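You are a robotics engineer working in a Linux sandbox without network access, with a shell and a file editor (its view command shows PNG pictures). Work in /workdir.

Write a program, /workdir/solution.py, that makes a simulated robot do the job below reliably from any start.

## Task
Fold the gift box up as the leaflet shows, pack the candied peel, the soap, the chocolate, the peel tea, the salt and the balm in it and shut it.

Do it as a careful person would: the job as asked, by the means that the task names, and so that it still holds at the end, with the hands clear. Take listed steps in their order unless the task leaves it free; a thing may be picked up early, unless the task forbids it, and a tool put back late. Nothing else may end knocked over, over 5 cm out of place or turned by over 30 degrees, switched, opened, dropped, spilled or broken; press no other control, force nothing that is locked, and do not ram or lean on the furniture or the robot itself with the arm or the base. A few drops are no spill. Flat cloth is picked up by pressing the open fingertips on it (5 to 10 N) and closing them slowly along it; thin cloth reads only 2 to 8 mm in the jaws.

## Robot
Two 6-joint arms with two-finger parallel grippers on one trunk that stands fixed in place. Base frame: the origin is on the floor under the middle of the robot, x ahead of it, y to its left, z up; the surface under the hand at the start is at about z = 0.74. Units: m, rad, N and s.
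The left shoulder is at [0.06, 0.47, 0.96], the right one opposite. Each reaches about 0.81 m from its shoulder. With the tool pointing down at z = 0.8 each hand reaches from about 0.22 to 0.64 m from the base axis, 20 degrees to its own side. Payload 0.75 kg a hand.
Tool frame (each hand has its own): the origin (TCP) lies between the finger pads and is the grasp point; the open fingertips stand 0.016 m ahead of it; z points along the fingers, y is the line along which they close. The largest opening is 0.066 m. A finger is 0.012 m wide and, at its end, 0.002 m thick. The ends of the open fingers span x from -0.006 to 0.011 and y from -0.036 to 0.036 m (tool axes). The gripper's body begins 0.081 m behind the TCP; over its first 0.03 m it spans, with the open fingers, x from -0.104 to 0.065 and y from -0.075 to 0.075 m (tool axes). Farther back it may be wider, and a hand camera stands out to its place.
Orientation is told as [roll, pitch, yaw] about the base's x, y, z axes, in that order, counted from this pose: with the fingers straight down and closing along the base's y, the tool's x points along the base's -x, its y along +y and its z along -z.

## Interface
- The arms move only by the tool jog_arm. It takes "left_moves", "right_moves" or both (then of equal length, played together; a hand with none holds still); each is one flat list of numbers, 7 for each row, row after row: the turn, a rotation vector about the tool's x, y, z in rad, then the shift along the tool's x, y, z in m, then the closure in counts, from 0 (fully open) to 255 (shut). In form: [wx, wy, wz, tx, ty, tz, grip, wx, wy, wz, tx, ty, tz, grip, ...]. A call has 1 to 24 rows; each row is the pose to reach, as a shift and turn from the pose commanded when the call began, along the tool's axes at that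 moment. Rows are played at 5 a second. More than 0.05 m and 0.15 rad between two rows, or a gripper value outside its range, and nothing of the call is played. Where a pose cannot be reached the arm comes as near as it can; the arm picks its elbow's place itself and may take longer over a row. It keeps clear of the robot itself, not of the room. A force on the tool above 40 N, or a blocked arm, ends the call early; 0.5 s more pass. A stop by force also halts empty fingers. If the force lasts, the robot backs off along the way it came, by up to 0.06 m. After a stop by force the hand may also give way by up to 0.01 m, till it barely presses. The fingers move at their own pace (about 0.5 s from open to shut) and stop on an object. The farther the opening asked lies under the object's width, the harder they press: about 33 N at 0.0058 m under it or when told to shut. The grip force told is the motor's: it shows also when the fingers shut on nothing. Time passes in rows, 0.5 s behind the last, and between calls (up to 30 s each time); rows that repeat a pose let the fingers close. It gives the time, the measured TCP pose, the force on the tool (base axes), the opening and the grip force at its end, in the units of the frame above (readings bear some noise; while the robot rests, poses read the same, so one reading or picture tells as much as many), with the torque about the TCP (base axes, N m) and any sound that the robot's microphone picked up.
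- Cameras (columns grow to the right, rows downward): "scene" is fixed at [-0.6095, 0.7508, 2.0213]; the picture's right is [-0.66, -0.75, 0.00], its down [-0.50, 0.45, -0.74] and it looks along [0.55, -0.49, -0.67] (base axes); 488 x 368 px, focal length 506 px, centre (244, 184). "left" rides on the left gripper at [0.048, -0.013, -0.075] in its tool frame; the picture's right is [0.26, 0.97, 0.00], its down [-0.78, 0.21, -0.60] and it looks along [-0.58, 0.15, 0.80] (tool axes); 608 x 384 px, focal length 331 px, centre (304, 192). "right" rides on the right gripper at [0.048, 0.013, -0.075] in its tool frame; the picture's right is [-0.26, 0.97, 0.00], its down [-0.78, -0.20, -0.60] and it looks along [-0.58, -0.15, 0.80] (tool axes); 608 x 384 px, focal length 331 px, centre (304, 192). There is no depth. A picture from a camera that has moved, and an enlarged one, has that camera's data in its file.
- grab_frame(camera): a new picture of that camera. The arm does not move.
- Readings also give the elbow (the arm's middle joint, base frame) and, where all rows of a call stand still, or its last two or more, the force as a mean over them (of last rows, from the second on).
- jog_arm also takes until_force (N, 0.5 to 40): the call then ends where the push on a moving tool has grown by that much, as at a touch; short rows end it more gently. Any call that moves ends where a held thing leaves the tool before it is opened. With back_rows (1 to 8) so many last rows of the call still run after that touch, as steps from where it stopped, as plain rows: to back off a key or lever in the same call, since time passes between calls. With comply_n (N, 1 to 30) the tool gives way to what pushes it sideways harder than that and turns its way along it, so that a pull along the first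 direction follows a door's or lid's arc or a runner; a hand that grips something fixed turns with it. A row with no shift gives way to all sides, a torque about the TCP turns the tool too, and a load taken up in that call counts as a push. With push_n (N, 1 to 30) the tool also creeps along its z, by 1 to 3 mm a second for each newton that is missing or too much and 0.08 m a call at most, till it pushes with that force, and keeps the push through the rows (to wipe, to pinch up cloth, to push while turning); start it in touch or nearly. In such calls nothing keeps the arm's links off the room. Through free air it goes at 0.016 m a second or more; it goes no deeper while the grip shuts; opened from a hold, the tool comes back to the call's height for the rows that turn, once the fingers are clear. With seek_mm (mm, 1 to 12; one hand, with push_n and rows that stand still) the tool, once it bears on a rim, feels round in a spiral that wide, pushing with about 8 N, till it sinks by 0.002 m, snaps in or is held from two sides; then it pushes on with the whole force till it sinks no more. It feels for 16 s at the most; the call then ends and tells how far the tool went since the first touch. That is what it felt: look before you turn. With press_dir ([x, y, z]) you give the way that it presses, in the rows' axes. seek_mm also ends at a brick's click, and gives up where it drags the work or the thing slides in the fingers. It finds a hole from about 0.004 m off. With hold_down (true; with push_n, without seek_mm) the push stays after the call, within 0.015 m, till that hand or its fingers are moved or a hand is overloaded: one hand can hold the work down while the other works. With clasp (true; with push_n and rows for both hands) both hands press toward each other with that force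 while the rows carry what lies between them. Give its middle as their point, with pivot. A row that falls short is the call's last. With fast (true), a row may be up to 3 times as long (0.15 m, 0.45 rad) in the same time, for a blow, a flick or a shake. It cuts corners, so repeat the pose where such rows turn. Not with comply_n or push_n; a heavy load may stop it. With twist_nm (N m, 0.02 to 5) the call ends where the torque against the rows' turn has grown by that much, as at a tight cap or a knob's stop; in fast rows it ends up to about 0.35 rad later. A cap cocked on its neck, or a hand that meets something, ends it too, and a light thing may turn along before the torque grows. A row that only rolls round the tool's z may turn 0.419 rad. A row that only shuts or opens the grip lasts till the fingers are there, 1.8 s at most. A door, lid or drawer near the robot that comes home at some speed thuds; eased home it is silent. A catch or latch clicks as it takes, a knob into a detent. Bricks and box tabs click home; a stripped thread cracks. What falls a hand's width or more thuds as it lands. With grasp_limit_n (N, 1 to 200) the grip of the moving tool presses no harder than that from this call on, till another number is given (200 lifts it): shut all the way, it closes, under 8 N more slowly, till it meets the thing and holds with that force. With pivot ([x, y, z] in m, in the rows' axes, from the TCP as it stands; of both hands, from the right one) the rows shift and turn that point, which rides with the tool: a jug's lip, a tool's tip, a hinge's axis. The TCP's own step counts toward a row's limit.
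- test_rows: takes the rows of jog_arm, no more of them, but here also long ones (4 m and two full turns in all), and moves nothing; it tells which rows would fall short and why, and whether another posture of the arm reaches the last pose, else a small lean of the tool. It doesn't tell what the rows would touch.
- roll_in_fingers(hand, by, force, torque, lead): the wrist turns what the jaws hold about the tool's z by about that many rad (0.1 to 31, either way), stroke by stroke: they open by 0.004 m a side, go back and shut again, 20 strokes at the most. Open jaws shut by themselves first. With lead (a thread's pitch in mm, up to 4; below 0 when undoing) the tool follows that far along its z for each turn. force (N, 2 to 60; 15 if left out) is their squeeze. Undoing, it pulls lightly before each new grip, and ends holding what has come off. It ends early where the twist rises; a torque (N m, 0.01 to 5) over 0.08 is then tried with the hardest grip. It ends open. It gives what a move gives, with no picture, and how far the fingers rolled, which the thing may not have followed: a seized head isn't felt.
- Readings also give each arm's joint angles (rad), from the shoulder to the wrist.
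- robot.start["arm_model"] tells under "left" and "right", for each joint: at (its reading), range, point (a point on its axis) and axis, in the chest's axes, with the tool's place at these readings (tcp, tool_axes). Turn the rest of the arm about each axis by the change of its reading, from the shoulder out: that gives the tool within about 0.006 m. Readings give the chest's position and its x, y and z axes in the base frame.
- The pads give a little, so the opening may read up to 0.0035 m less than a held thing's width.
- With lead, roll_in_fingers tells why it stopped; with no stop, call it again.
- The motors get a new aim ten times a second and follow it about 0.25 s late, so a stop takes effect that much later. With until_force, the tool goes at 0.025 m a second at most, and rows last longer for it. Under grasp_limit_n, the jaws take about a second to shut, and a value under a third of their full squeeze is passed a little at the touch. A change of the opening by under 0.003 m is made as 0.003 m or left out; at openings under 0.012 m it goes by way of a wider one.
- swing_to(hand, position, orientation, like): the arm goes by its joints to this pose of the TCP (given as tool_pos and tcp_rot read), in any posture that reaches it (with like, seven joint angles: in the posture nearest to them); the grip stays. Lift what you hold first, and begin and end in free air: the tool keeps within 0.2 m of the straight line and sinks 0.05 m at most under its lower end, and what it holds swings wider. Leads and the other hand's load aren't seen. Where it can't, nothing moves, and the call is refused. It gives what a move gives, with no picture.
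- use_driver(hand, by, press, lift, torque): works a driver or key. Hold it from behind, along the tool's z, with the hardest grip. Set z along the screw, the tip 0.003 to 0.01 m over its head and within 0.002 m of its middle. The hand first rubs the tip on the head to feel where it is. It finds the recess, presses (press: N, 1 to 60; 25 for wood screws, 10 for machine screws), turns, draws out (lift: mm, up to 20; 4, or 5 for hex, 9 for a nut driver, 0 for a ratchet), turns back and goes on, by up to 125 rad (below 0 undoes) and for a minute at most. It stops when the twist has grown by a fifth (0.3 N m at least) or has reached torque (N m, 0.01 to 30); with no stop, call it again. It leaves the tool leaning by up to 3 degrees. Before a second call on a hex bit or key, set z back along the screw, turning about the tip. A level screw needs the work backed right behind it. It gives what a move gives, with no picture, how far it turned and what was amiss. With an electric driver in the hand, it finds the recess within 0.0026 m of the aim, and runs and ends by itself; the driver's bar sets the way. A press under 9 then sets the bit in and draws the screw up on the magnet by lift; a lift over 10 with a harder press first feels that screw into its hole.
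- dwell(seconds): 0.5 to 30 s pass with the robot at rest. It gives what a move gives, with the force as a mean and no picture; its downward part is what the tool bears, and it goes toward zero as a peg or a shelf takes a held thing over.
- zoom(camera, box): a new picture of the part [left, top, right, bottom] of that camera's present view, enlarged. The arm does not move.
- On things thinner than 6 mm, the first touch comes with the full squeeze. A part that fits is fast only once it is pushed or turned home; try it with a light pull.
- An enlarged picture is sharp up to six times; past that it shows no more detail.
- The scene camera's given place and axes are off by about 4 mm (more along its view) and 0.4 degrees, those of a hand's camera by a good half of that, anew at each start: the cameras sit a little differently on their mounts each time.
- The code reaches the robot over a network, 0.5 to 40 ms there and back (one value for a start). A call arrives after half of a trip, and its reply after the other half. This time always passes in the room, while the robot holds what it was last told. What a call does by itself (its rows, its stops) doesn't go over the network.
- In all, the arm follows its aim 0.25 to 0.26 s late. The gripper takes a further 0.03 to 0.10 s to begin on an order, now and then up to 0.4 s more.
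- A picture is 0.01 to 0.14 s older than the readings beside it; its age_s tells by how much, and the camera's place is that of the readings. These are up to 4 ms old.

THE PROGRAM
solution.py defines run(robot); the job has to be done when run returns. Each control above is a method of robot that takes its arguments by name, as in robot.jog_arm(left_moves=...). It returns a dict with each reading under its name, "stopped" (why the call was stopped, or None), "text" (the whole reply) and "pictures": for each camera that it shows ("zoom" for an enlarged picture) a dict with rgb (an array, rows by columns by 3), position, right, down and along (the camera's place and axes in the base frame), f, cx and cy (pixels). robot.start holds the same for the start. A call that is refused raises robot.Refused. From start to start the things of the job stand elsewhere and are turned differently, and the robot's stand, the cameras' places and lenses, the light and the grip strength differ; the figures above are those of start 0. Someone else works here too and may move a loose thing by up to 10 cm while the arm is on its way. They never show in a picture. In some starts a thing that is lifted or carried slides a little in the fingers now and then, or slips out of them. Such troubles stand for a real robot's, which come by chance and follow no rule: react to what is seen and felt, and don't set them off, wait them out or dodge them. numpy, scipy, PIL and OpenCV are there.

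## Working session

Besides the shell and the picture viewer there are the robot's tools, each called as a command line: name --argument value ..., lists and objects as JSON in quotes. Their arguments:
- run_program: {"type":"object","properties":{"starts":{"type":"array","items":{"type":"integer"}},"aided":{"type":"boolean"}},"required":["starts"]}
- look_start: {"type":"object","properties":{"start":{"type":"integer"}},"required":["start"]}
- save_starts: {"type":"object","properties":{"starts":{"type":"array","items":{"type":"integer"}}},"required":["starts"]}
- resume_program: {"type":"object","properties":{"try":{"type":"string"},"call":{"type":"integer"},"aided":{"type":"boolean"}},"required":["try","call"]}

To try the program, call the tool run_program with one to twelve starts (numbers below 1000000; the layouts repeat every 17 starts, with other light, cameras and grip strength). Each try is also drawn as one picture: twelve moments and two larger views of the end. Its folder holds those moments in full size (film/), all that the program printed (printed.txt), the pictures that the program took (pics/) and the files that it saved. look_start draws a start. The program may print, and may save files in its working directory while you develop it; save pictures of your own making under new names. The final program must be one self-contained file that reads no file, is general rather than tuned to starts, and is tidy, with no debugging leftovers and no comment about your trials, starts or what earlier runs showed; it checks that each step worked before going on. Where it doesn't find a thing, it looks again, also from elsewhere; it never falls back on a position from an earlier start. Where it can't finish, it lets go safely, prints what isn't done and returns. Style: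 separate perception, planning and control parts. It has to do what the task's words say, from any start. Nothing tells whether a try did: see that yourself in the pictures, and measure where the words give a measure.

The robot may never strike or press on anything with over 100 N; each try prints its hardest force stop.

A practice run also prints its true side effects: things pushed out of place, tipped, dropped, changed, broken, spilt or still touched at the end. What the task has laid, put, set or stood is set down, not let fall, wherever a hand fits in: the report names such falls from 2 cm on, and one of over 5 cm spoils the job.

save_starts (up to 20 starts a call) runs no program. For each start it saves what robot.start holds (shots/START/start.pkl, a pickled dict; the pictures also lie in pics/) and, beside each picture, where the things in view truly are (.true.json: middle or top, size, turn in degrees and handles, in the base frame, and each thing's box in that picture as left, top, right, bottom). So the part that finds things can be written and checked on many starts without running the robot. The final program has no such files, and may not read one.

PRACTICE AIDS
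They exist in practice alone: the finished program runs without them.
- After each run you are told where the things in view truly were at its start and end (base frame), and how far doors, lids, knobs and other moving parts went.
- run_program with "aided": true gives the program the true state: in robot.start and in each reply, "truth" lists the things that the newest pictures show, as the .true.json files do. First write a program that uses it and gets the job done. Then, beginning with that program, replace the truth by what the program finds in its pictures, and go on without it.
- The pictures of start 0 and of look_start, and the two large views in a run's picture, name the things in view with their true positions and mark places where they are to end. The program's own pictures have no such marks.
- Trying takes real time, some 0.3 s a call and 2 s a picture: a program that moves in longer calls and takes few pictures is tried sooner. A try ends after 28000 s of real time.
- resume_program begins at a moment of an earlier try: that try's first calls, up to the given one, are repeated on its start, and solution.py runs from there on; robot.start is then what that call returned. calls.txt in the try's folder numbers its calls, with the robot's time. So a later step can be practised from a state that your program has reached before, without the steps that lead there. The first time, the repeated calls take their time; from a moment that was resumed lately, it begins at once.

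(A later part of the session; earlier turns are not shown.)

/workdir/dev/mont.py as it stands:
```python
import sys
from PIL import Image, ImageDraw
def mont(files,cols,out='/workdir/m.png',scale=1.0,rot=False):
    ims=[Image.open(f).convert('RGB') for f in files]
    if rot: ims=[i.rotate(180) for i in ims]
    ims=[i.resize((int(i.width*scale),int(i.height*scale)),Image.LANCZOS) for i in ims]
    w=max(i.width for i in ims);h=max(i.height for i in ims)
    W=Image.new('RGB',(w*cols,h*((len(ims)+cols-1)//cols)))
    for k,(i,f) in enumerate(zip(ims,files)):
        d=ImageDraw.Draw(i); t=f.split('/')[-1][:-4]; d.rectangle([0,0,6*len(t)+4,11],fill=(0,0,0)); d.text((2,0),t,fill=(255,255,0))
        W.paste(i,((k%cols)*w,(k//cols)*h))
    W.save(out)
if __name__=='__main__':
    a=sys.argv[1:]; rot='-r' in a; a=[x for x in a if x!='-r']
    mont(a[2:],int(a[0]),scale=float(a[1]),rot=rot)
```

View /workdir/runs/118_start7003/film.png

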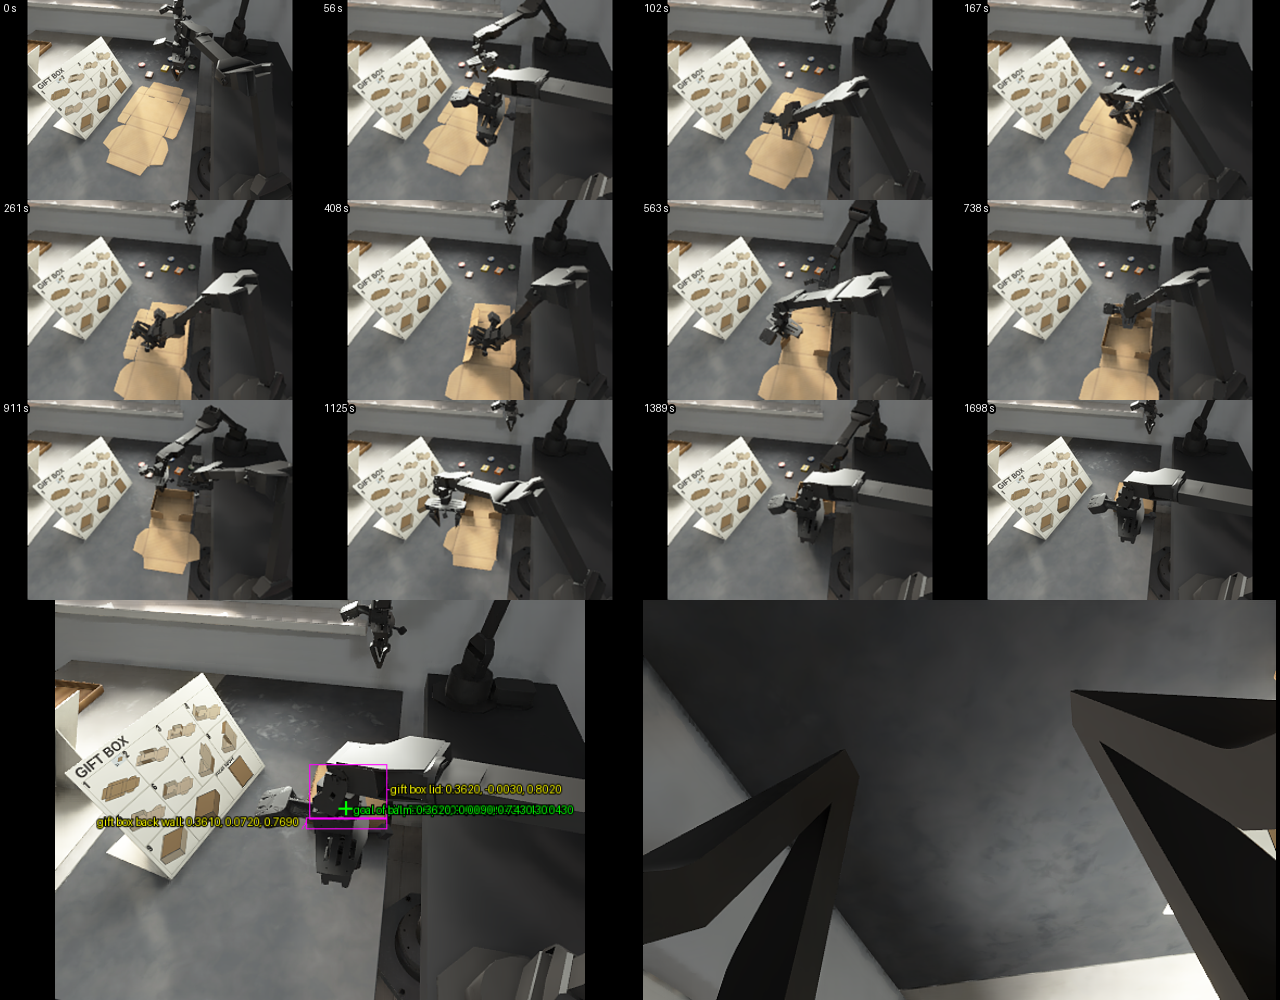

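```bash
cd /workdir && ls runs/118_start7003 runs/118_start7003/film && ls runs/118_start7003/pics/*.png | sort -V | tail -12 && tail -70 runs/118_start7003/calls.txt | cut -c1-260; grep -n -i "stop" runs/118_start7003/calls.txt | cut -c1-300 | tail
```

```text
runs/118_start7003:
calls.txt
film
film.png
pics
printed.txt
solution.py

runs/118_start7003/film:
00_0s.png
01_56s.png
02_102s.png
03_167s.png
04_261s.png
05_408s.png
06_563s.png
07_738s.png
08_911s.png
09_1125s.png
10_1389s.png
11_1698s.png
runs/118_start7003/pics/1049_right.png
runs/118_start7003/pics/1052_right.png
runs/118_start7003/pics/1055_right.png
runs/118_start7003/pics/1059_right.png
runs/118_start7003/pics/1081_right.png
runs/118_start7003/pics/1084_right.png
runs/118_start7003/pics/1087_right.png
runs/118_start7003/pics/1090_right.png
runs/118_start7003/pics/1096_right.png
runs/118_start7003/pics/1099_right.png
runs/118_start7003/pics/1115_right.png
runs/118_start7003/pics/1144_right.png
1010 1576.8 s jog_arm
1011 1579.2 s jog_arm
1012 1580.1 s jog_arm
1013 1581.4 s jog_arm
1014 1583.0 s jog_arm
1015 1584.0 s dwell
1016 1584.0 s grab_frame
1017 1585.1 s jog_arm
1018 1586.1 s dwell
1019 1586.1 s grab_frame
1020 1587.3 s jog_arm
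1021 1588.3 s dwell
1022 1588.4 s grab_frame
1023 1590.4 s jog_arm
1024 1591.4 s dwell
1025 1591.4 s grab_frame
1026 1595.2 s jog_arm
1027 1597.3 s jog_arm
1028 1602.8 s dwell
1029 1604.1 s jog_arm
1030 1605.2 s dwell
1031 1605.2 s grab_frame
1032 1611.5 s jog_arm
1033 1612.5 s dwell
1034 1612.5 s grab_frame
1035 1622.3 s jog_arm
1036 1623.2 s jog_arm
1037 1623.9 s jog_arm
1038 1624.7 s jog_arm
1039 1625.4 s jog_arm
1040 1626.1 s jog_arm
1041 1627.4 s jog_arm
1042 1630.5 s jog_arm
1043 1633.3 s jog_arm
1044 1638.7 s jog_arm
1045 1639.6 s jog_arm
1046 1642.7 s jog_arm
1047 1645.9 s jog_arm
1048 1646.9 s dwell
1049 1646.9 s grab_frame
1050 1649.7 s jog_arm
1051 1650.4 s jog_arm
1052 1652.0 s jog_arm
1053 1654.7 s jog_arm
1054 1656.2 s jog_arm
1055 1657.9 s jog_arm
1056 1658.6 s jog_arm
1057 1660.0 s jog_arm
1058 1661.2 s jog_arm
1059 1663.4 s jog_arm
1060 1666.4 s jog_arm
1061 1667.3 s jog_arm
1062 1668.2 s jog_arm
1063 1669.2 s jog_arm
1064 1669.9 s jog_arm
1065 1671.2 s jog_arm
1066 1672.3 s jog_arm
1067 1673.4 s jog_arm
1068 1674.8 s jog_arm
1069 1676.1 s jog_arm
1070 1677.0 s jog_arm
1071 1679.9 s jog_arm
1072 1680.7 s swing_to
1073 1683.6 s jog_arm
1074 1689.1 s dwell
1075 1689.8 s swing_to
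1076 1691.5 s jog_arm
1077 1692.5 s dwell
1078 1692.5 s grab_frame
1079 1698.1 s jog_arm
```

```bash
cd /workdir && python3 dev/mont.py 3 0.75 $(ls runs/118_start7003/pics/*.png | sort -V | tail -12)
```

```text
(no output)
```

View /workdir/m.png

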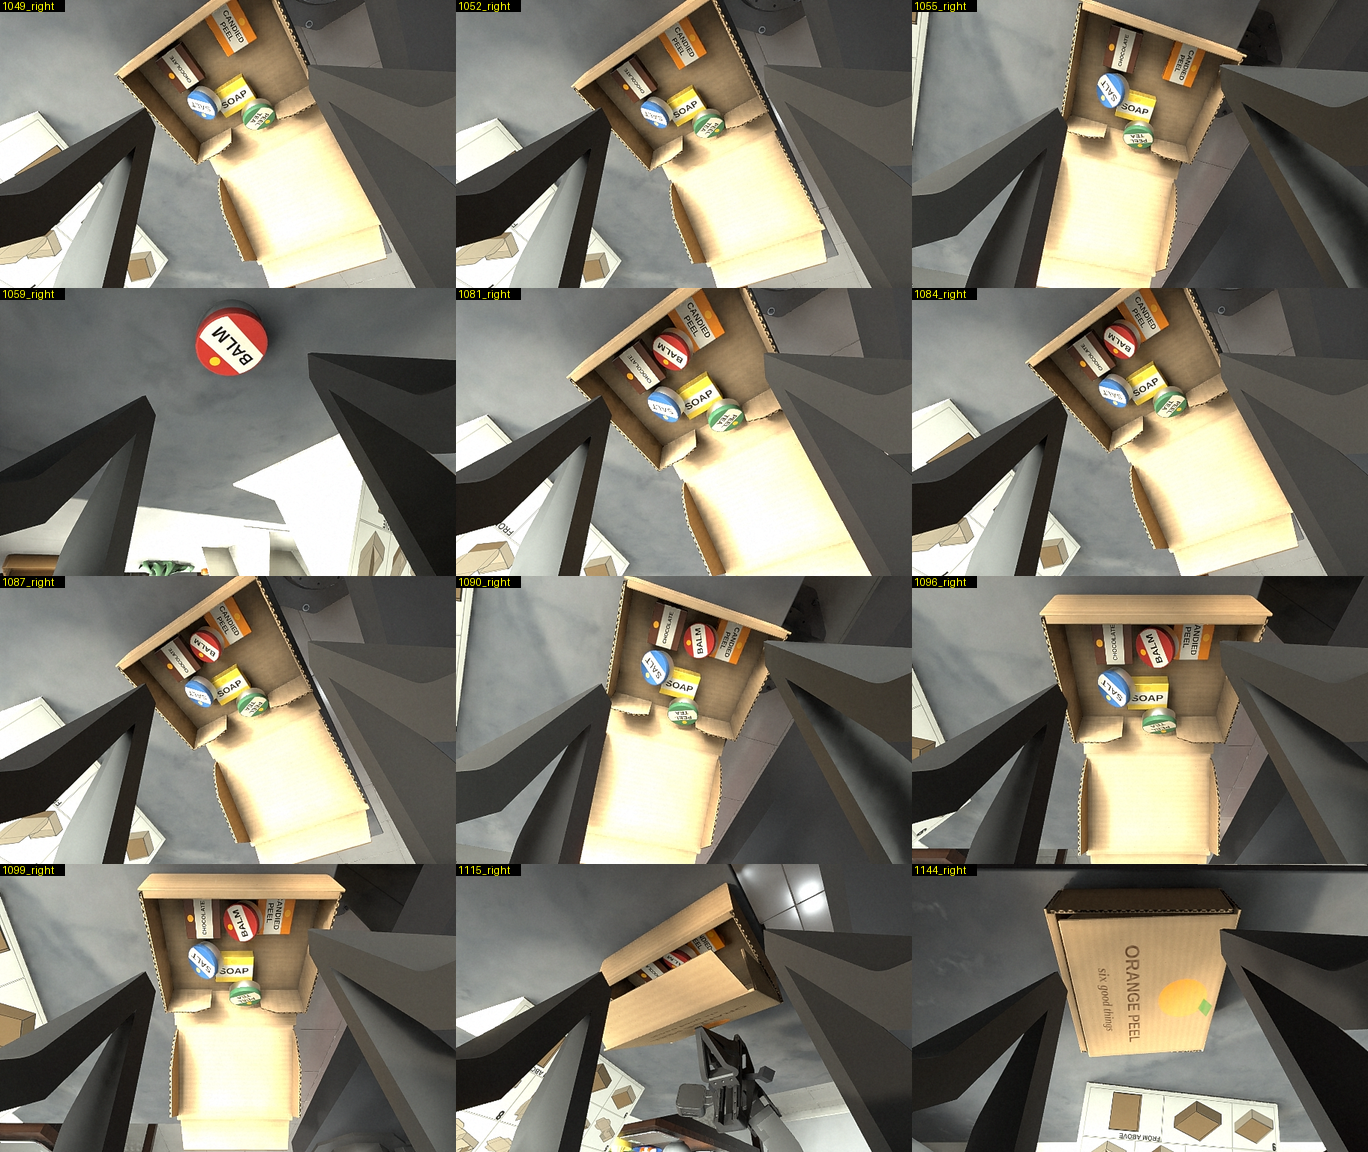

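```bash
cd /workdir && wc src/*.py && grep -n "    def \|^class \|^def " src/e_job.py
```

```text
   389   1883  14466 src/a_geometry.py
   445   2918  22674 src/b_perception.py
   260   1352  11697 src/c_control.py
   366   2284  18773 src/d_planning.py
   636   3603  33635 src/e_job.py
  2096  12040 101245 total
26:def in_radians(degrees):
30:def free_slot(gift, taken):
35:def lies_at(slot, places):
39:class Job(Moves):
44:    def fold_sides(self):
52:    def square_side(self, name, end=146.5):
56:        def on_side(degrees):
71:    def square_sides(self):
86:    def hold_blank(self, x, y):
93:    def fold_ear(self, name, end=155):
98:        def states(*degrees):
112:    def fold_ears(self):
128:    def front(self, wall, top, inner):
131:    def raise_front_wall(self):
145:    def under_front_wall(self, degrees, force=0, off=0.0):
152:    def former(self, top, inner):
162:    def roll_front_wall(self):
188:    def check_front_held(self):
192:    def press_tabs_home(self):
216:    def bear_on_ridge(self, T):
224:    def press_inner_edge(self, force):
236:    def level_wall_top(self):
246:    def fold_front(self):
273:    def crease_lid(self):
279:    def hold_by_ridge(self):
284:    def back(self, wall, lid, flap=None):
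287:    def from_behind(self, point, lean):
291:    def behind_lid(self, wall, lid, radius, lean=72):
294:    def lift_lid(self):
308:    def push_back_wall_up(self):
325:    def leave_lid(self):
333:    def raise_back_wall(self):
349:    def filled_places(self, view):
355:    def look_into_box(self, expected):
364:    def look_for_gifts(self, names, distance):
376:    def grasp_pose(self, foot, way, lean):
380:    def can_grasp(self, foot, way, lean, others):
390:    def plain_grasp(self, gift, others):
397:    def glance(self, gift, T):
409:    def lower(self, T, speed):
416:    def pick(self, gift, way, lean):
433:    def set_down(self, foot, way, lean, height, over):
447:    def holds_gift(self):
450:    def transfer(self, gift, way, lean, foot, new_way, over):
459:    def fetch(self, gift, others):
476:    def stow(self, gift, others, slot):
483:    def pack(self):
508:    def tilt_lid_over(self, end=62):
521:    def leave_ridge(self):
526:    def tucker(self, lid, flap, off=0.0, force=0):
534:    def on_lid(self, lid):
539:    def take_over_lid(self):
550:    def feel_back_wall(self):
555:    def back_the_box(self):
568:    def tuck_flap(self, peak=106):
582:    def press_lid_home(self):
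594:    def shut(self):
626:def run(robot):
```

```bash
cd /workdir && sed -n 1,43p src/e_job.py && sed -n 270,636p src/e_job.py
```

```text
# ======================================================================
# Planning: the job, step by step
# ======================================================================

EAR_PLACE = vec(0.368, 0.21, 0.0)
FRONT_PLACE = vec(0.36, 0.025, 0.0)
LID_PLACE = vec(0.415, 0.03, 0.0)
PACKING_PLACE = vec(0.36, -0.02, 0.0)
FRONT = ("front wall", "wall top", "inner wall")
FRONT_STATES = [(0, 0, 60), (20, 0, 55), (36, 5, 52), (52, 32, 72), (90, 85, 95)]
RISING_STATES = [(0, 0), (6, 14), (44, 10)]
SHUTTING_STATES = [(44, 12, 58), (48, 32, 58), (51, 51, 60), (88, 78, 87), (88, 93, 87)]
TRAY = {"left side": 89, "right side": 89, "left front ear": 90, "right front ear": 90}
ROLL_COURSE = [(0, 55), (8, 80), (13, 105), (25, 120), (60, 120)]
RIDGE_Y, RIDGE_Z = -0.0765, 0.0595
FORMER_X = 0.068
BACKSTOP_Y = HALF_Y + CARD / 2 + 0.0015
SLOTS = {False: [(0.056, -0.024), (-0.056, -0.024), (0.0, 0.034)],
         True: [(0.057, 0.032), (-0.057, 0.032), (0.0, -0.023)]}
GIFT_SPOTS = sorted((vec(x, y, TABLE) for x in np.arange(0.28, 0.73, 0.04) for y in np.arange(-0.54, -0.05, 0.04)),
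                    key=lambda spot: apart(spot, (0.4, -0.26)))
GRASP_HEIGHT, GRASP_FORCE, HOVER = 0.007, 4, 0.022


def in_radians(degrees):
    return {name: rad(angle) for name, angle in degrees.items()}


def free_slot(gift, taken):
    """The first slot for a gift of that shape that is clear of the places taken, or else the least crowded."""
    return max(SLOTS[gift.round], key=lambda slot: min([0.04] + [apart(slot, place) for place in taken]))


def lies_at(slot, places):
    return any(apart(slot, place) < 0.015 for place in places)


class Job(Moves):
    """The leaflet's steps, each tried until it is seen to be done."""

    # ---- the sides and their ears ----


    # ---- the back wall and the lid ----

    def crease_lid(self):
        """Creases the lid's wings and its flap while the lid still lies on the table."""
        for name in ("left lid wing", "right lid wing", "lid flap"):
            self.bring_to(LID_PLACE, 0.016, 5)
            self.fold_flat_panel(name, LID_PLACE)

    def hold_by_ridge(self):
        """The back of a right finger, which cannot dig in as a tip does, presses on the front wall's top."""
        T = hand_pose(self.box.point(0, RIDGE_Y + 0.008, RIDGE_Z), leaning(self.box.way(0, 1), 62), self.box.way(0, 1))
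        self.bear_on_ridge(T)

    def back(self, wall, lid, flap=None):
        return self.box.folded(in_radians({"back wall": wall, "lid": lid} | ({"lid flap": flap} if flap else {})))

    def from_behind(self, point, lean):
        """The left hand's pose with its shut fingertips at that point, pointing toward the box's front."""
        return hand_pose(point, leaning(self.box.way(0, -1), lean), self.box.way(0, 1, -1))

    def behind_lid(self, wall, lid, radius, lean=72):
        return self.from_behind(Crease(self.back(wall, lid), "lid").point(lid, radius, CARD / 2 + 0.002), lean)

    def lift_lid(self):
        """Lifts the lid by its flap, so that it stays far enough off the table for a finger to get under it."""
        there = [self.back(0.3 * a, 0.7 * a) for a in np.linspace(self.box.fold("back wall", "lid"), 46, 6)]
        back = [self.back(0.3 * a, 0.7 * a) for a in np.linspace(46, 18, 4)]
        grip = self.take("left", "lid flap", (0.0, 0.315, 0), (0, -1), there)
        self.move("left", [grip.on(box) for box in there], 0.08)
        self.make_good("left", grip.on(there[-1]), within=0.003)
        self.body.wait(5.0)
        self.note("  lifted")
        self.move("left", [grip.on(box) for box in back], 0.08)
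        self.box = back[-1]
        self.let_go("left")
        self.note("  let go")

    def push_back_wall_up(self):
        """The left fingers get under the lid, work down to its crease and push the back wall upright."""
        scoop = [self.from_behind(self.box.point(0, y, z), lean) for y, z, lean in
                 ((0.315, 0.012, 45), (0.272, 0.012, 45), (0.258, 0.06, 70), (0.215, 0.07, 75), (0.165, 0.06, 72))]
        self.go_over("left", scoop[0], 0, 0.14)
        self.move("left", scoop, 0.07)
        self.note("  under")
        for wall, lid in ((30, 36), (45, 33), (60, 32), (75, 30), (90, 28)):
            T = self.behind_lid(wall, lid, 0.048)
            self.move("left", [T], 0.05)
            self.make_good("left", T, within=0.003)
            self.note(f"  wall {wall} {lid}")
        self.body.wait(6.0)
        self.note("  held")
        self.move("left", [self.behind_lid(70, 22, 0.048), self.behind_lid(45, 12, 0.055)], 0.08)
        self.box = self.back(48, 12)

    def leave_lid(self):
        """The left hand comes straight back, out of the way of a lid that springs open."""
        here = self.arms["left"].tool
        out = shifted(here, self.box.way(0, 0.24 - self.box.local(apply(here, TIP))[1]))
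        if self.box.local(apply(here, TIP))[1] < 0.23:
            with self.attempt():
                self.move("left", [out, shifted(out, self.box.way(0, 0.02, 0.08))], 0.1)

    def raise_back_wall(self):
        self.bring_to(PACKING_PLACE, 0.008, 3)
        for _ in tries(4, "the back wall would not stand up"):
            with self.attempt():
                self.hold_by_ridge()
                if self.box.fold("back wall", "lid") < 18:
                    self.lift_lid()
                self.push_back_wall_up()
            self.leave_lid()
            self.survey("right", 0, 0.03, ["back wall", "lid"], 0.33, [self.back(*state) for state in RISING_STATES])
            self.note("back wall")
            if self.box.fold("back wall") > 30:
                return

    # ---- packing ----

    def filled_places(self, view):
        """The places on the box's floor where that view shows gifts."""
        gifts = find_gifts(view, self.box.point(0, 0, CARD / 2), 0.11)
        self.note(f"packed {[(n[:4], np.round(self.box.local(g.foot)[:2] * 1000).tolist()) for n, g in gifts.items()]}")
        return [self.box.local(gift.foot) for gift in gifts.values() if self.box.holds(gift.foot)]

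    def look_into_box(self, expected):
        """The places in the box where gifts lie; while there are too few, it looks again from elsewhere."""
        places = self.filled_places(self.survey("right", 0, 0, distance=0.33))
        for way, slope in ((None, 66), (self.box.way(1, 0.3), 78)):
            if len(places) < expected:
                view = self.view_of("right", self.box.point(0.01, 0.015), 0.38, way, slope)
                places += [place for place in self.filled_places(view) if not lies_at(place, places)]
        return places

    def look_for_gifts(self, names, distance):
        """Looks over the table from that distance, until those gifts have been seen or all of it has."""
        gifts, unseen = {}, GIFT_SPOTS
        while unseen and len(gifts) < len(names):
            slope = int(np.interp(apart(unseen[0], SHOULDER["right"]), (0.22, 0.38), (82, 66)))
            view = self.view_of("right", unseen[0], distance, slope=slope)
            for gift in find_gifts(view, unseen[0], 0.25, names, self.box).values():
                gifts = {name: other for name, other in gifts.items() if apart(other.foot, gift.foot) > 0.03}
                gifts[gift.name] = gift
            unseen = [spot for spot in unseen[1:] if apart(spot, unseen[0]) > 0.2 or not view.shows(spot, 0.05)]
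        return gifts

    def grasp_pose(self, foot, way, lean):
        """The right hand round a gift, leaning toward `way` and closing across it."""
        return hand_pose(foot + GRASP_HEIGHT * UP, leaning(way, lean), np.cross(UP, way))

    def can_grasp(self, foot, way, lean, others):
        """Whether the arm reaches that grasp, with the hand clear of the leaflet, the box and the other gifts."""
        T = self.grasp_pose(foot, way, lean)
        corners = apply(T, np.vstack(hand_hulls(OPEN)))
        tips = [apply(T, pad_end(side, OPEN + 0.008)) for side in (1, -1)]
        return (all(self.arms["right"].at_ease(shifted(T, height * UP)) for height in (0, 0.08))
                and within_room(T, max(past_leaflet(foot[None]) + 0.03, 0))
                and not any(self.box.holds(corner, 0.004) for corner in corners if corner[2] < TABLE + RIDGE_Z + 0.006)
                and all(other.gap_to(tip) > 0.008 for other in others for tip in tips))

    def plain_grasp(self, gift, others):
        """The way and lean of a grasp with which the gift can go into the box, if there is room for one."""
        out = outward("right", gift.foot)
        ways = [turn(rad(a) * UP) @ out for a in range(-120, 121, 30)] if gift.round else [gift.along, -gift.along]
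        grasps = [(way, lean) for lean in (12, 18) for way in sorted(ways, key=lambda way: -way @ out)]
        return next((grasp for grasp in grasps if self.can_grasp(gift.foot, *grasp, others)), None)

    def glance(self, gift, T):
        """The gift as it is seen from close over the grasp T or, where the light blinds that view, from beside it."""
        hovers = [T @ pose(p=shift) for shift in ((0, 0, -0.07), (0, 0.04, -0.11), (0, -0.04, -0.11))]
        self.go_over("right", hovers[0], OPEN)
        for hover in filter(self.arms["right"].reaches, hovers):
            self.move("right", [hover])
            seen = find_gifts(self.body.look("right"), gift.foot, 0.02, [gift.name]).get(gift.name)
            self.note_gift(gift, seen)
            if seen and apart(seen.foot, gift.foot) < 0.022:
                return seen
        raise Failed(f"the {gift.name} is no longer where it was")

    def lower(self, T, speed):
        """The right hand, close over the pose T, comes down to it; tells whether nothing lay in its way."""
        arm = self.arms["right"]
        self.make_good("right", shifted(T, HOVER * UP))
        self.move("right", [shifted(arm.goal, -HOVER * UP)], speed)
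        return arm.tool[2, 3] < arm.goal[2, 3] + 0.008

    def pick(self, gift, way, lean):
        """Checks where the gift lies, grips it and tells how high the fingertips are over its foot."""
        arm, seen = self.arms["right"], self.glance(gift, self.grasp_pose(gift.foot, way, lean))
        if not gift.round:
            way = max((s * a for a in (seen.along, np.cross(UP, seen.along)) for s in (1, -1)), key=lambda a: a @ way)
        T = self.grasp_pose(seen.foot, way, lean)
        self.body.limit_grip("right", GRASP_FORCE)
        self.move("right", [shifted(T, HOVER * UP)], 0.1)
        if not self.lower(T, 0.05):
            raise Failed(f"the fingers came down on the {gift.name}")
        self.make_good("right", T)
        self.move("right", [Step(width=0)] * 9)
        self.note("  picked")
        if not gift.kind.width - 0.005 < arm.width < gift.kind.length + 0.003:
            raise Failed(f"the {gift.name} is not in the fingers")
        return apply(arm.tool, TIP)[2] - TABLE

    def set_down(self, foot, way, lean, height, over):
        """Carries the held gift at the height `over`, sets it down and lets it go."""
        arm = self.arms["right"]
        T = shifted(self.grasp_pose(foot, way, lean), (height - GRASP_HEIGHT - 0.0005) * UP)
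        self.go_over("right", T, None, over)
        self.move("right", [shifted(T, HOVER * UP)], 0.08)
        if not self.holds_gift():
            raise Failed("the gift slipped out of the fingers")
        if self.lower(T, 0.04):
            self.make_good("right", T, ways=(0, 0, 1))
        self.note("  down")
        self.move("right", [Step(width=min(arm.width + 0.007, OPEN))] * 5)
        self.move("right", [shifted(arm.goal, 0.02 * UP)], 0.05)

    def holds_gift(self):
        return self.arms["right"].grip == 0 and self.arms["right"].width > 0.03

    def transfer(self, gift, way, lean, foot, new_way, over):
        """Takes a gift to another place; where the way there is barred, it goes back to its old one."""
        height = self.pick(gift, way, lean)
        try:
            self.set_down(foot, new_way, lean, height, over)
        finally:
            if self.holds_gift():
                self.set_down(gift.foot, way, lean, height, over)

    def fetch(self, gift, others):
        """Brings a gift that lies far out or hemmed in to a free spot near by, where a plain grasp takes it."""
        out = outward("right", gift.foot)
        ways = [turn(rad(a) * UP) @ gift.along for a in range(0, 360, 30 if gift.round else 90)]
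        ways.sort(key=lambda way: -way @ out)
        grasps = [(way, lean) for lean in (12, 18, 24, 28, 34, 40, 0) for way in ways]
        spots = [vec(x, y, TABLE) for x in np.arange(0.34, 0.53, 0.03) for y in np.arange(-0.42, -0.2, 0.03)]
        spots = [spot for spot in sorted(spots, key=lambda spot: apart(spot, gift.foot))
                 if apart(spot, gift.foot) > 0.05 and all(apart(spot, other.foot) > 0.08 for other in others)]
        for way, lean in (grasp for grasp in grasps if self.can_grasp(gift.foot, *grasp, others)):
            for spot, R in product(spots, [turn(rad(a) * UP) for a in (0, 40, -40, 80, -80)]):
                there = Gift(gift.name, spot, R @ gift.along)
                if self.can_grasp(spot, R @ way, lean, others) and self.plain_grasp(there, others):
                    self.transfer(gift, way, lean, spot, R @ way, 0.06)
                    return there
        raise Failed(f"the {gift.name} is out of reach")

    def stow(self, gift, others, slot):
        """Takes a gift from among the others to that slot of the box."""
        if not self.plain_grasp(gift, others):
            gift = self.fetch(gift, others)
        way, lean = self.plain_grasp(gift, others)
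        self.transfer(gift, way, lean, self.box.point(*slot, CARD / 2), self.box.way(1, 0), 0.095)

    def pack(self):
        """A gift is packed once it is seen in the box, or was taken there and stays gone from the table."""
        self.park("left")
        loose, filled, inside = {}, {}, self.look_into_box(0)
        for count, name in enumerate(GIFTS):
            for k in tries(9, f"the {name} could not be packed"):
                if name not in loose:
                    loose = self.look_for_gifts(list(GIFTS)[count:] if k < 4 else [name], (0.38, 0.3, 0.43)[k % 3])
                if name in loose:
                    others, loose = loose, {}
                    gift = others.pop(name)
                    filled.pop(name, None)
                    slot = filled[name] = free_slot(gift, [*inside, *filled.values()])
                    with self.attempt():
                        self.stow(gift, others.values(), slot)
                        loose = others
                    before, inside = inside, self.look_into_box(count + 1)
                    if len(inside) > count or (lies_at(slot, inside) and not lies_at(slot, before)):
                        break
                elif name in filled and k >= 3:
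                    print(f"The {name} is no longer on the table, but its label was not seen in the box.")
                    break

    # ---- shutting ----

    def tilt_lid_over(self, end=62):
        """The left fingers stand the back wall up and push the lid over, till its flap hangs above the front wall."""
        wall, lid = self.box.fold("back wall"), self.box.fold("lid")
        near = shifted(self.behind_lid(wall, lid, 0.052), self.box.way(0, 0.01))
        far = shifted(near, self.box.way(0, 0.08))
        self.go_over("left", shifted(far, self.box.way(0, 0.02)), 0, 0.17)
        self.move("left", [far, near], 0.1)
        course = np.r_[np.linspace((wall, lid, 0.052), (89, max(lid, 28), 0.052), 5),
                       np.linspace((89, max(lid, 28), 0.052), (89, end, 0.08), 5)[1:]]
        self.move("left", [self.behind_lid(*state) for state in course], 0.05)
        self.note("  tilted")
        self.box = self.back(89, end)

    def leave_ridge(self):
        here = self.arms["right"].tool
        self.move("right", [Step(here, push=0)] + [shifted(here, self.box.way(0, y, z)) for y, z in
                                                   ((-0.004, 0.005), (-0.06, 0.01), (-0.07, 0.12))], 0.08)

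    def tucker(self, lid, flap, off=0.0, force=0):
        """The open right hand astride the flap's crease: one fingertip on the lid, the other on the flap."""
        box = self.back(90, lid, flap)
        upper = Crease(box, "lid").point(lid, 0.127)
        span = upper - Crease(box, "lid flap").point(flap, 0.03, CARD / 2 + off)
        gap = min(np.linalg.norm(span), OPEN)
        return Step(hand_pose(upper, np.cross(span, box.way(1, 0)), span, pad_end(1, gap)), gap, box.way(0, force))

    def on_lid(self, lid):
        """The open right hand with just one fingertip on the lid."""
        point, inward = Crease(self.back(90, lid), "lid").point(lid, 0.127), self.box.way(0, 1)
        return Step(hand_pose(point, leaning(inward, 20), inward, pad_end(1, 0.06)), 0.06, 0)

    def take_over_lid(self):
        """The right hand comes down astride the flap's crease and holds the lid in the left one's stead."""
        lid, flap = self.box.fold("back wall", "lid") - 90, self.box.fold("lid flap")
        steps = [self.tucker(a, flap, 0.006) for a in np.linspace(max(lid - 2, 54), max(lid + 2, 64), 4)]
        over = shifted(steps[0].tool, 0.015 * UP)
        self.go_over("right", over, steps[0].width, 0.17)
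        self.move("right", [over])
        self.make_good("right", over, within=0.002)
        self.move("right", steps, 0.05)
        self.note("  on lid")

    def feel_back_wall(self):
        """Learns from the left fingers, which lie against the back wall, how far the box has slid."""
        y = self.box.local(apply(self.arms["left"].tool, TIP))[1]
        self.box = self.box.moved(self.box.way(0, y - BACKSTOP_Y))

    def back_the_box(self):
        """The left fingers leave the lid and stand against the back wall, to take what the flap pushes back."""
        left, T = self.arms["left"], self.from_behind(self.box.point(0, BACKSTOP_Y, 0.047), 70)
        near = shifted(T, self.box.way(0, 0.03))
        self.move("left", [shifted(left.tool, self.box.way(0, 0.02, 0.01)),
                           shifted(near, self.box.way(0, 0.005, 0.04)), near], 0.08)
        self.make_good("left", near, within=0.002)
        self.note("  behind")
        self.move("left", [shifted(left.goal, self.box.way(0, -0.03))], 0.03)
        self.make_good("left", T, ways=(0, 1, 0), within=0.002)
        self.feel_back_wall()
        self.note("  backstop")

    def tuck_flap(self, peak=106):
        """Bends the flap under and lowers the lid till the flap's edge is behind the front wall."""
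        right = self.arms["right"]
        for lid, flap, force in ((65, 80, 1), (66, peak, 2)):
            self.move("right", [self.tucker(lid, flap, force=force)], 0.03)
            self.feel_back_wall()
            step = self.tucker(lid, flap)
            self.make_good("right", step.tool, pad_end(-1, step.width), (0, 1, 1), 0.0015)
            self.note(f"  tuck {lid} {flap}")
        lead = right.goal[:3, 3] - step.tool[:3, 3]
        steps = self.tucker(71, peak), self.tucker(76, peak - 4)
        self.move("right", [Step(shifted(step.tool, lead), step.width) for step in steps], 0.03)
        self.note("  in")

    def press_lid_home(self):
        right, shut = self.arms["right"], self.on_lid(91)
        self.move("right", [self.on_lid(76), self.on_lid(84), shut], 0.03)
        self.make_good("right", shut.tool, pad_end(1, shut.width), (0, 0, 1))
        self.body.wait(8.0)
        self.note("  down")
        self.leave_lid()
        self.note("  left off")
        self.move("right", [shifted(right.goal, 0.005 * UP), shifted(right.goal, 0.04 * UP)], 0.02)
        self.move("right", [shifted(right.goal, self.box.way(0, -0.08, 0.03))], 0.08)
        self.note("  right off")

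    def shut(self):
        for _ in tries(4, "the lid would not stay shut"):
            with self.attempt():
                if self.box.fold("back wall", "lid") < 155:
                    self.hold_by_ridge()
                    self.tilt_lid_over()
                    self.leave_ridge()
                    self.survey("right", 0, -0.02, ["lid"], 0.36, slope=50)
                    self.note("half shut")
                    self.take_over_lid()
                    self.back_the_box()
                    self.tuck_flap()
                else:
                    self.go_over("right", self.on_lid(76).tool, self.on_lid(76).width, 0.15)
                self.press_lid_home()
            self.leave_lid()
            self.park("left")
            self.body.wait(5.0)
            self.survey("right", 0, 0, ["back wall", "lid"], 0.32, [self.back(*state) for state in SHUTTING_STATES],
                        way=self.box.way(1, 0), slope=58)
            self.note("shut")
            if self.box.fold("back wall", "lid") > 175:
                break
        self.park("right")


STEPS = {"finding the flat box": Job.get_bearings, "folding the sides up": Job.fold_sides,
         "squaring the sides": Job.square_sides, "folding the ears in": Job.fold_ears,
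         "folding and locking the front wall": Job.fold_front, "creasing the lid's wings and flap": Job.crease_lid,
         "raising the back wall": Job.raise_back_wall, "packing the gifts": Job.pack, "shutting the lid": Job.shut}


def run(robot):
    job, left = Job(Body(robot)), list(STEPS)
    try:
        while left:
            STEPS[left[0]](job)
            del left[0]
        print("The box is folded, packed and shut.")
    except (Failed, robot.Refused) as why:
        print(f"Stopped because {why}. Not done: {', '.join(left)}.")
        with suppress(Failed, robot.Refused):
            job.stand_off()
```

```bash
cd /workdir && ls runs/118_start7003/pics/*.png | sort -V | tail -48 | xargs -n1 basename | tr '\n' ' '
```

```text
535_left.png 542_right.png 566_right.png 586_left.png 611_left.png 642_left.png 668_left.png 683_left.png 704_left.png 734_left.png 753_left.png 770_left.png 799_left.png 815_left.png 834_left.png 874_right.png 877_right.png 881_right.png 884_right.png 887_right.png 890_right.png 893_right.png 897_right.png 917_right.png 920_right.png 924_right.png 951_right.png 954_right.png 957_right.png 961_right.png 986_right.png 990_right.png 1012_right.png 1015_right.png 1019_right.png 1046_right.png 1049_right.png 1052_right.png 1055_right.png 1059_right.png 1081_right.png 1084_right.png 1087_right.png 1090_right.png 1096_right.png 1099_right.png 1115_right.png 1144_right.png 
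```

```bash
cd /workdir/runs/118_start7003/pics && python3 /workdir/dev/mont.py 3 0.75 834_left.png 874_right.png 877_right.png 881_right.png 884_right.png 887_right.png 890_right.png 893_right.png 897_right.png 917_right.png 920_right.png 951_right.png
```

```text
(no output)
```

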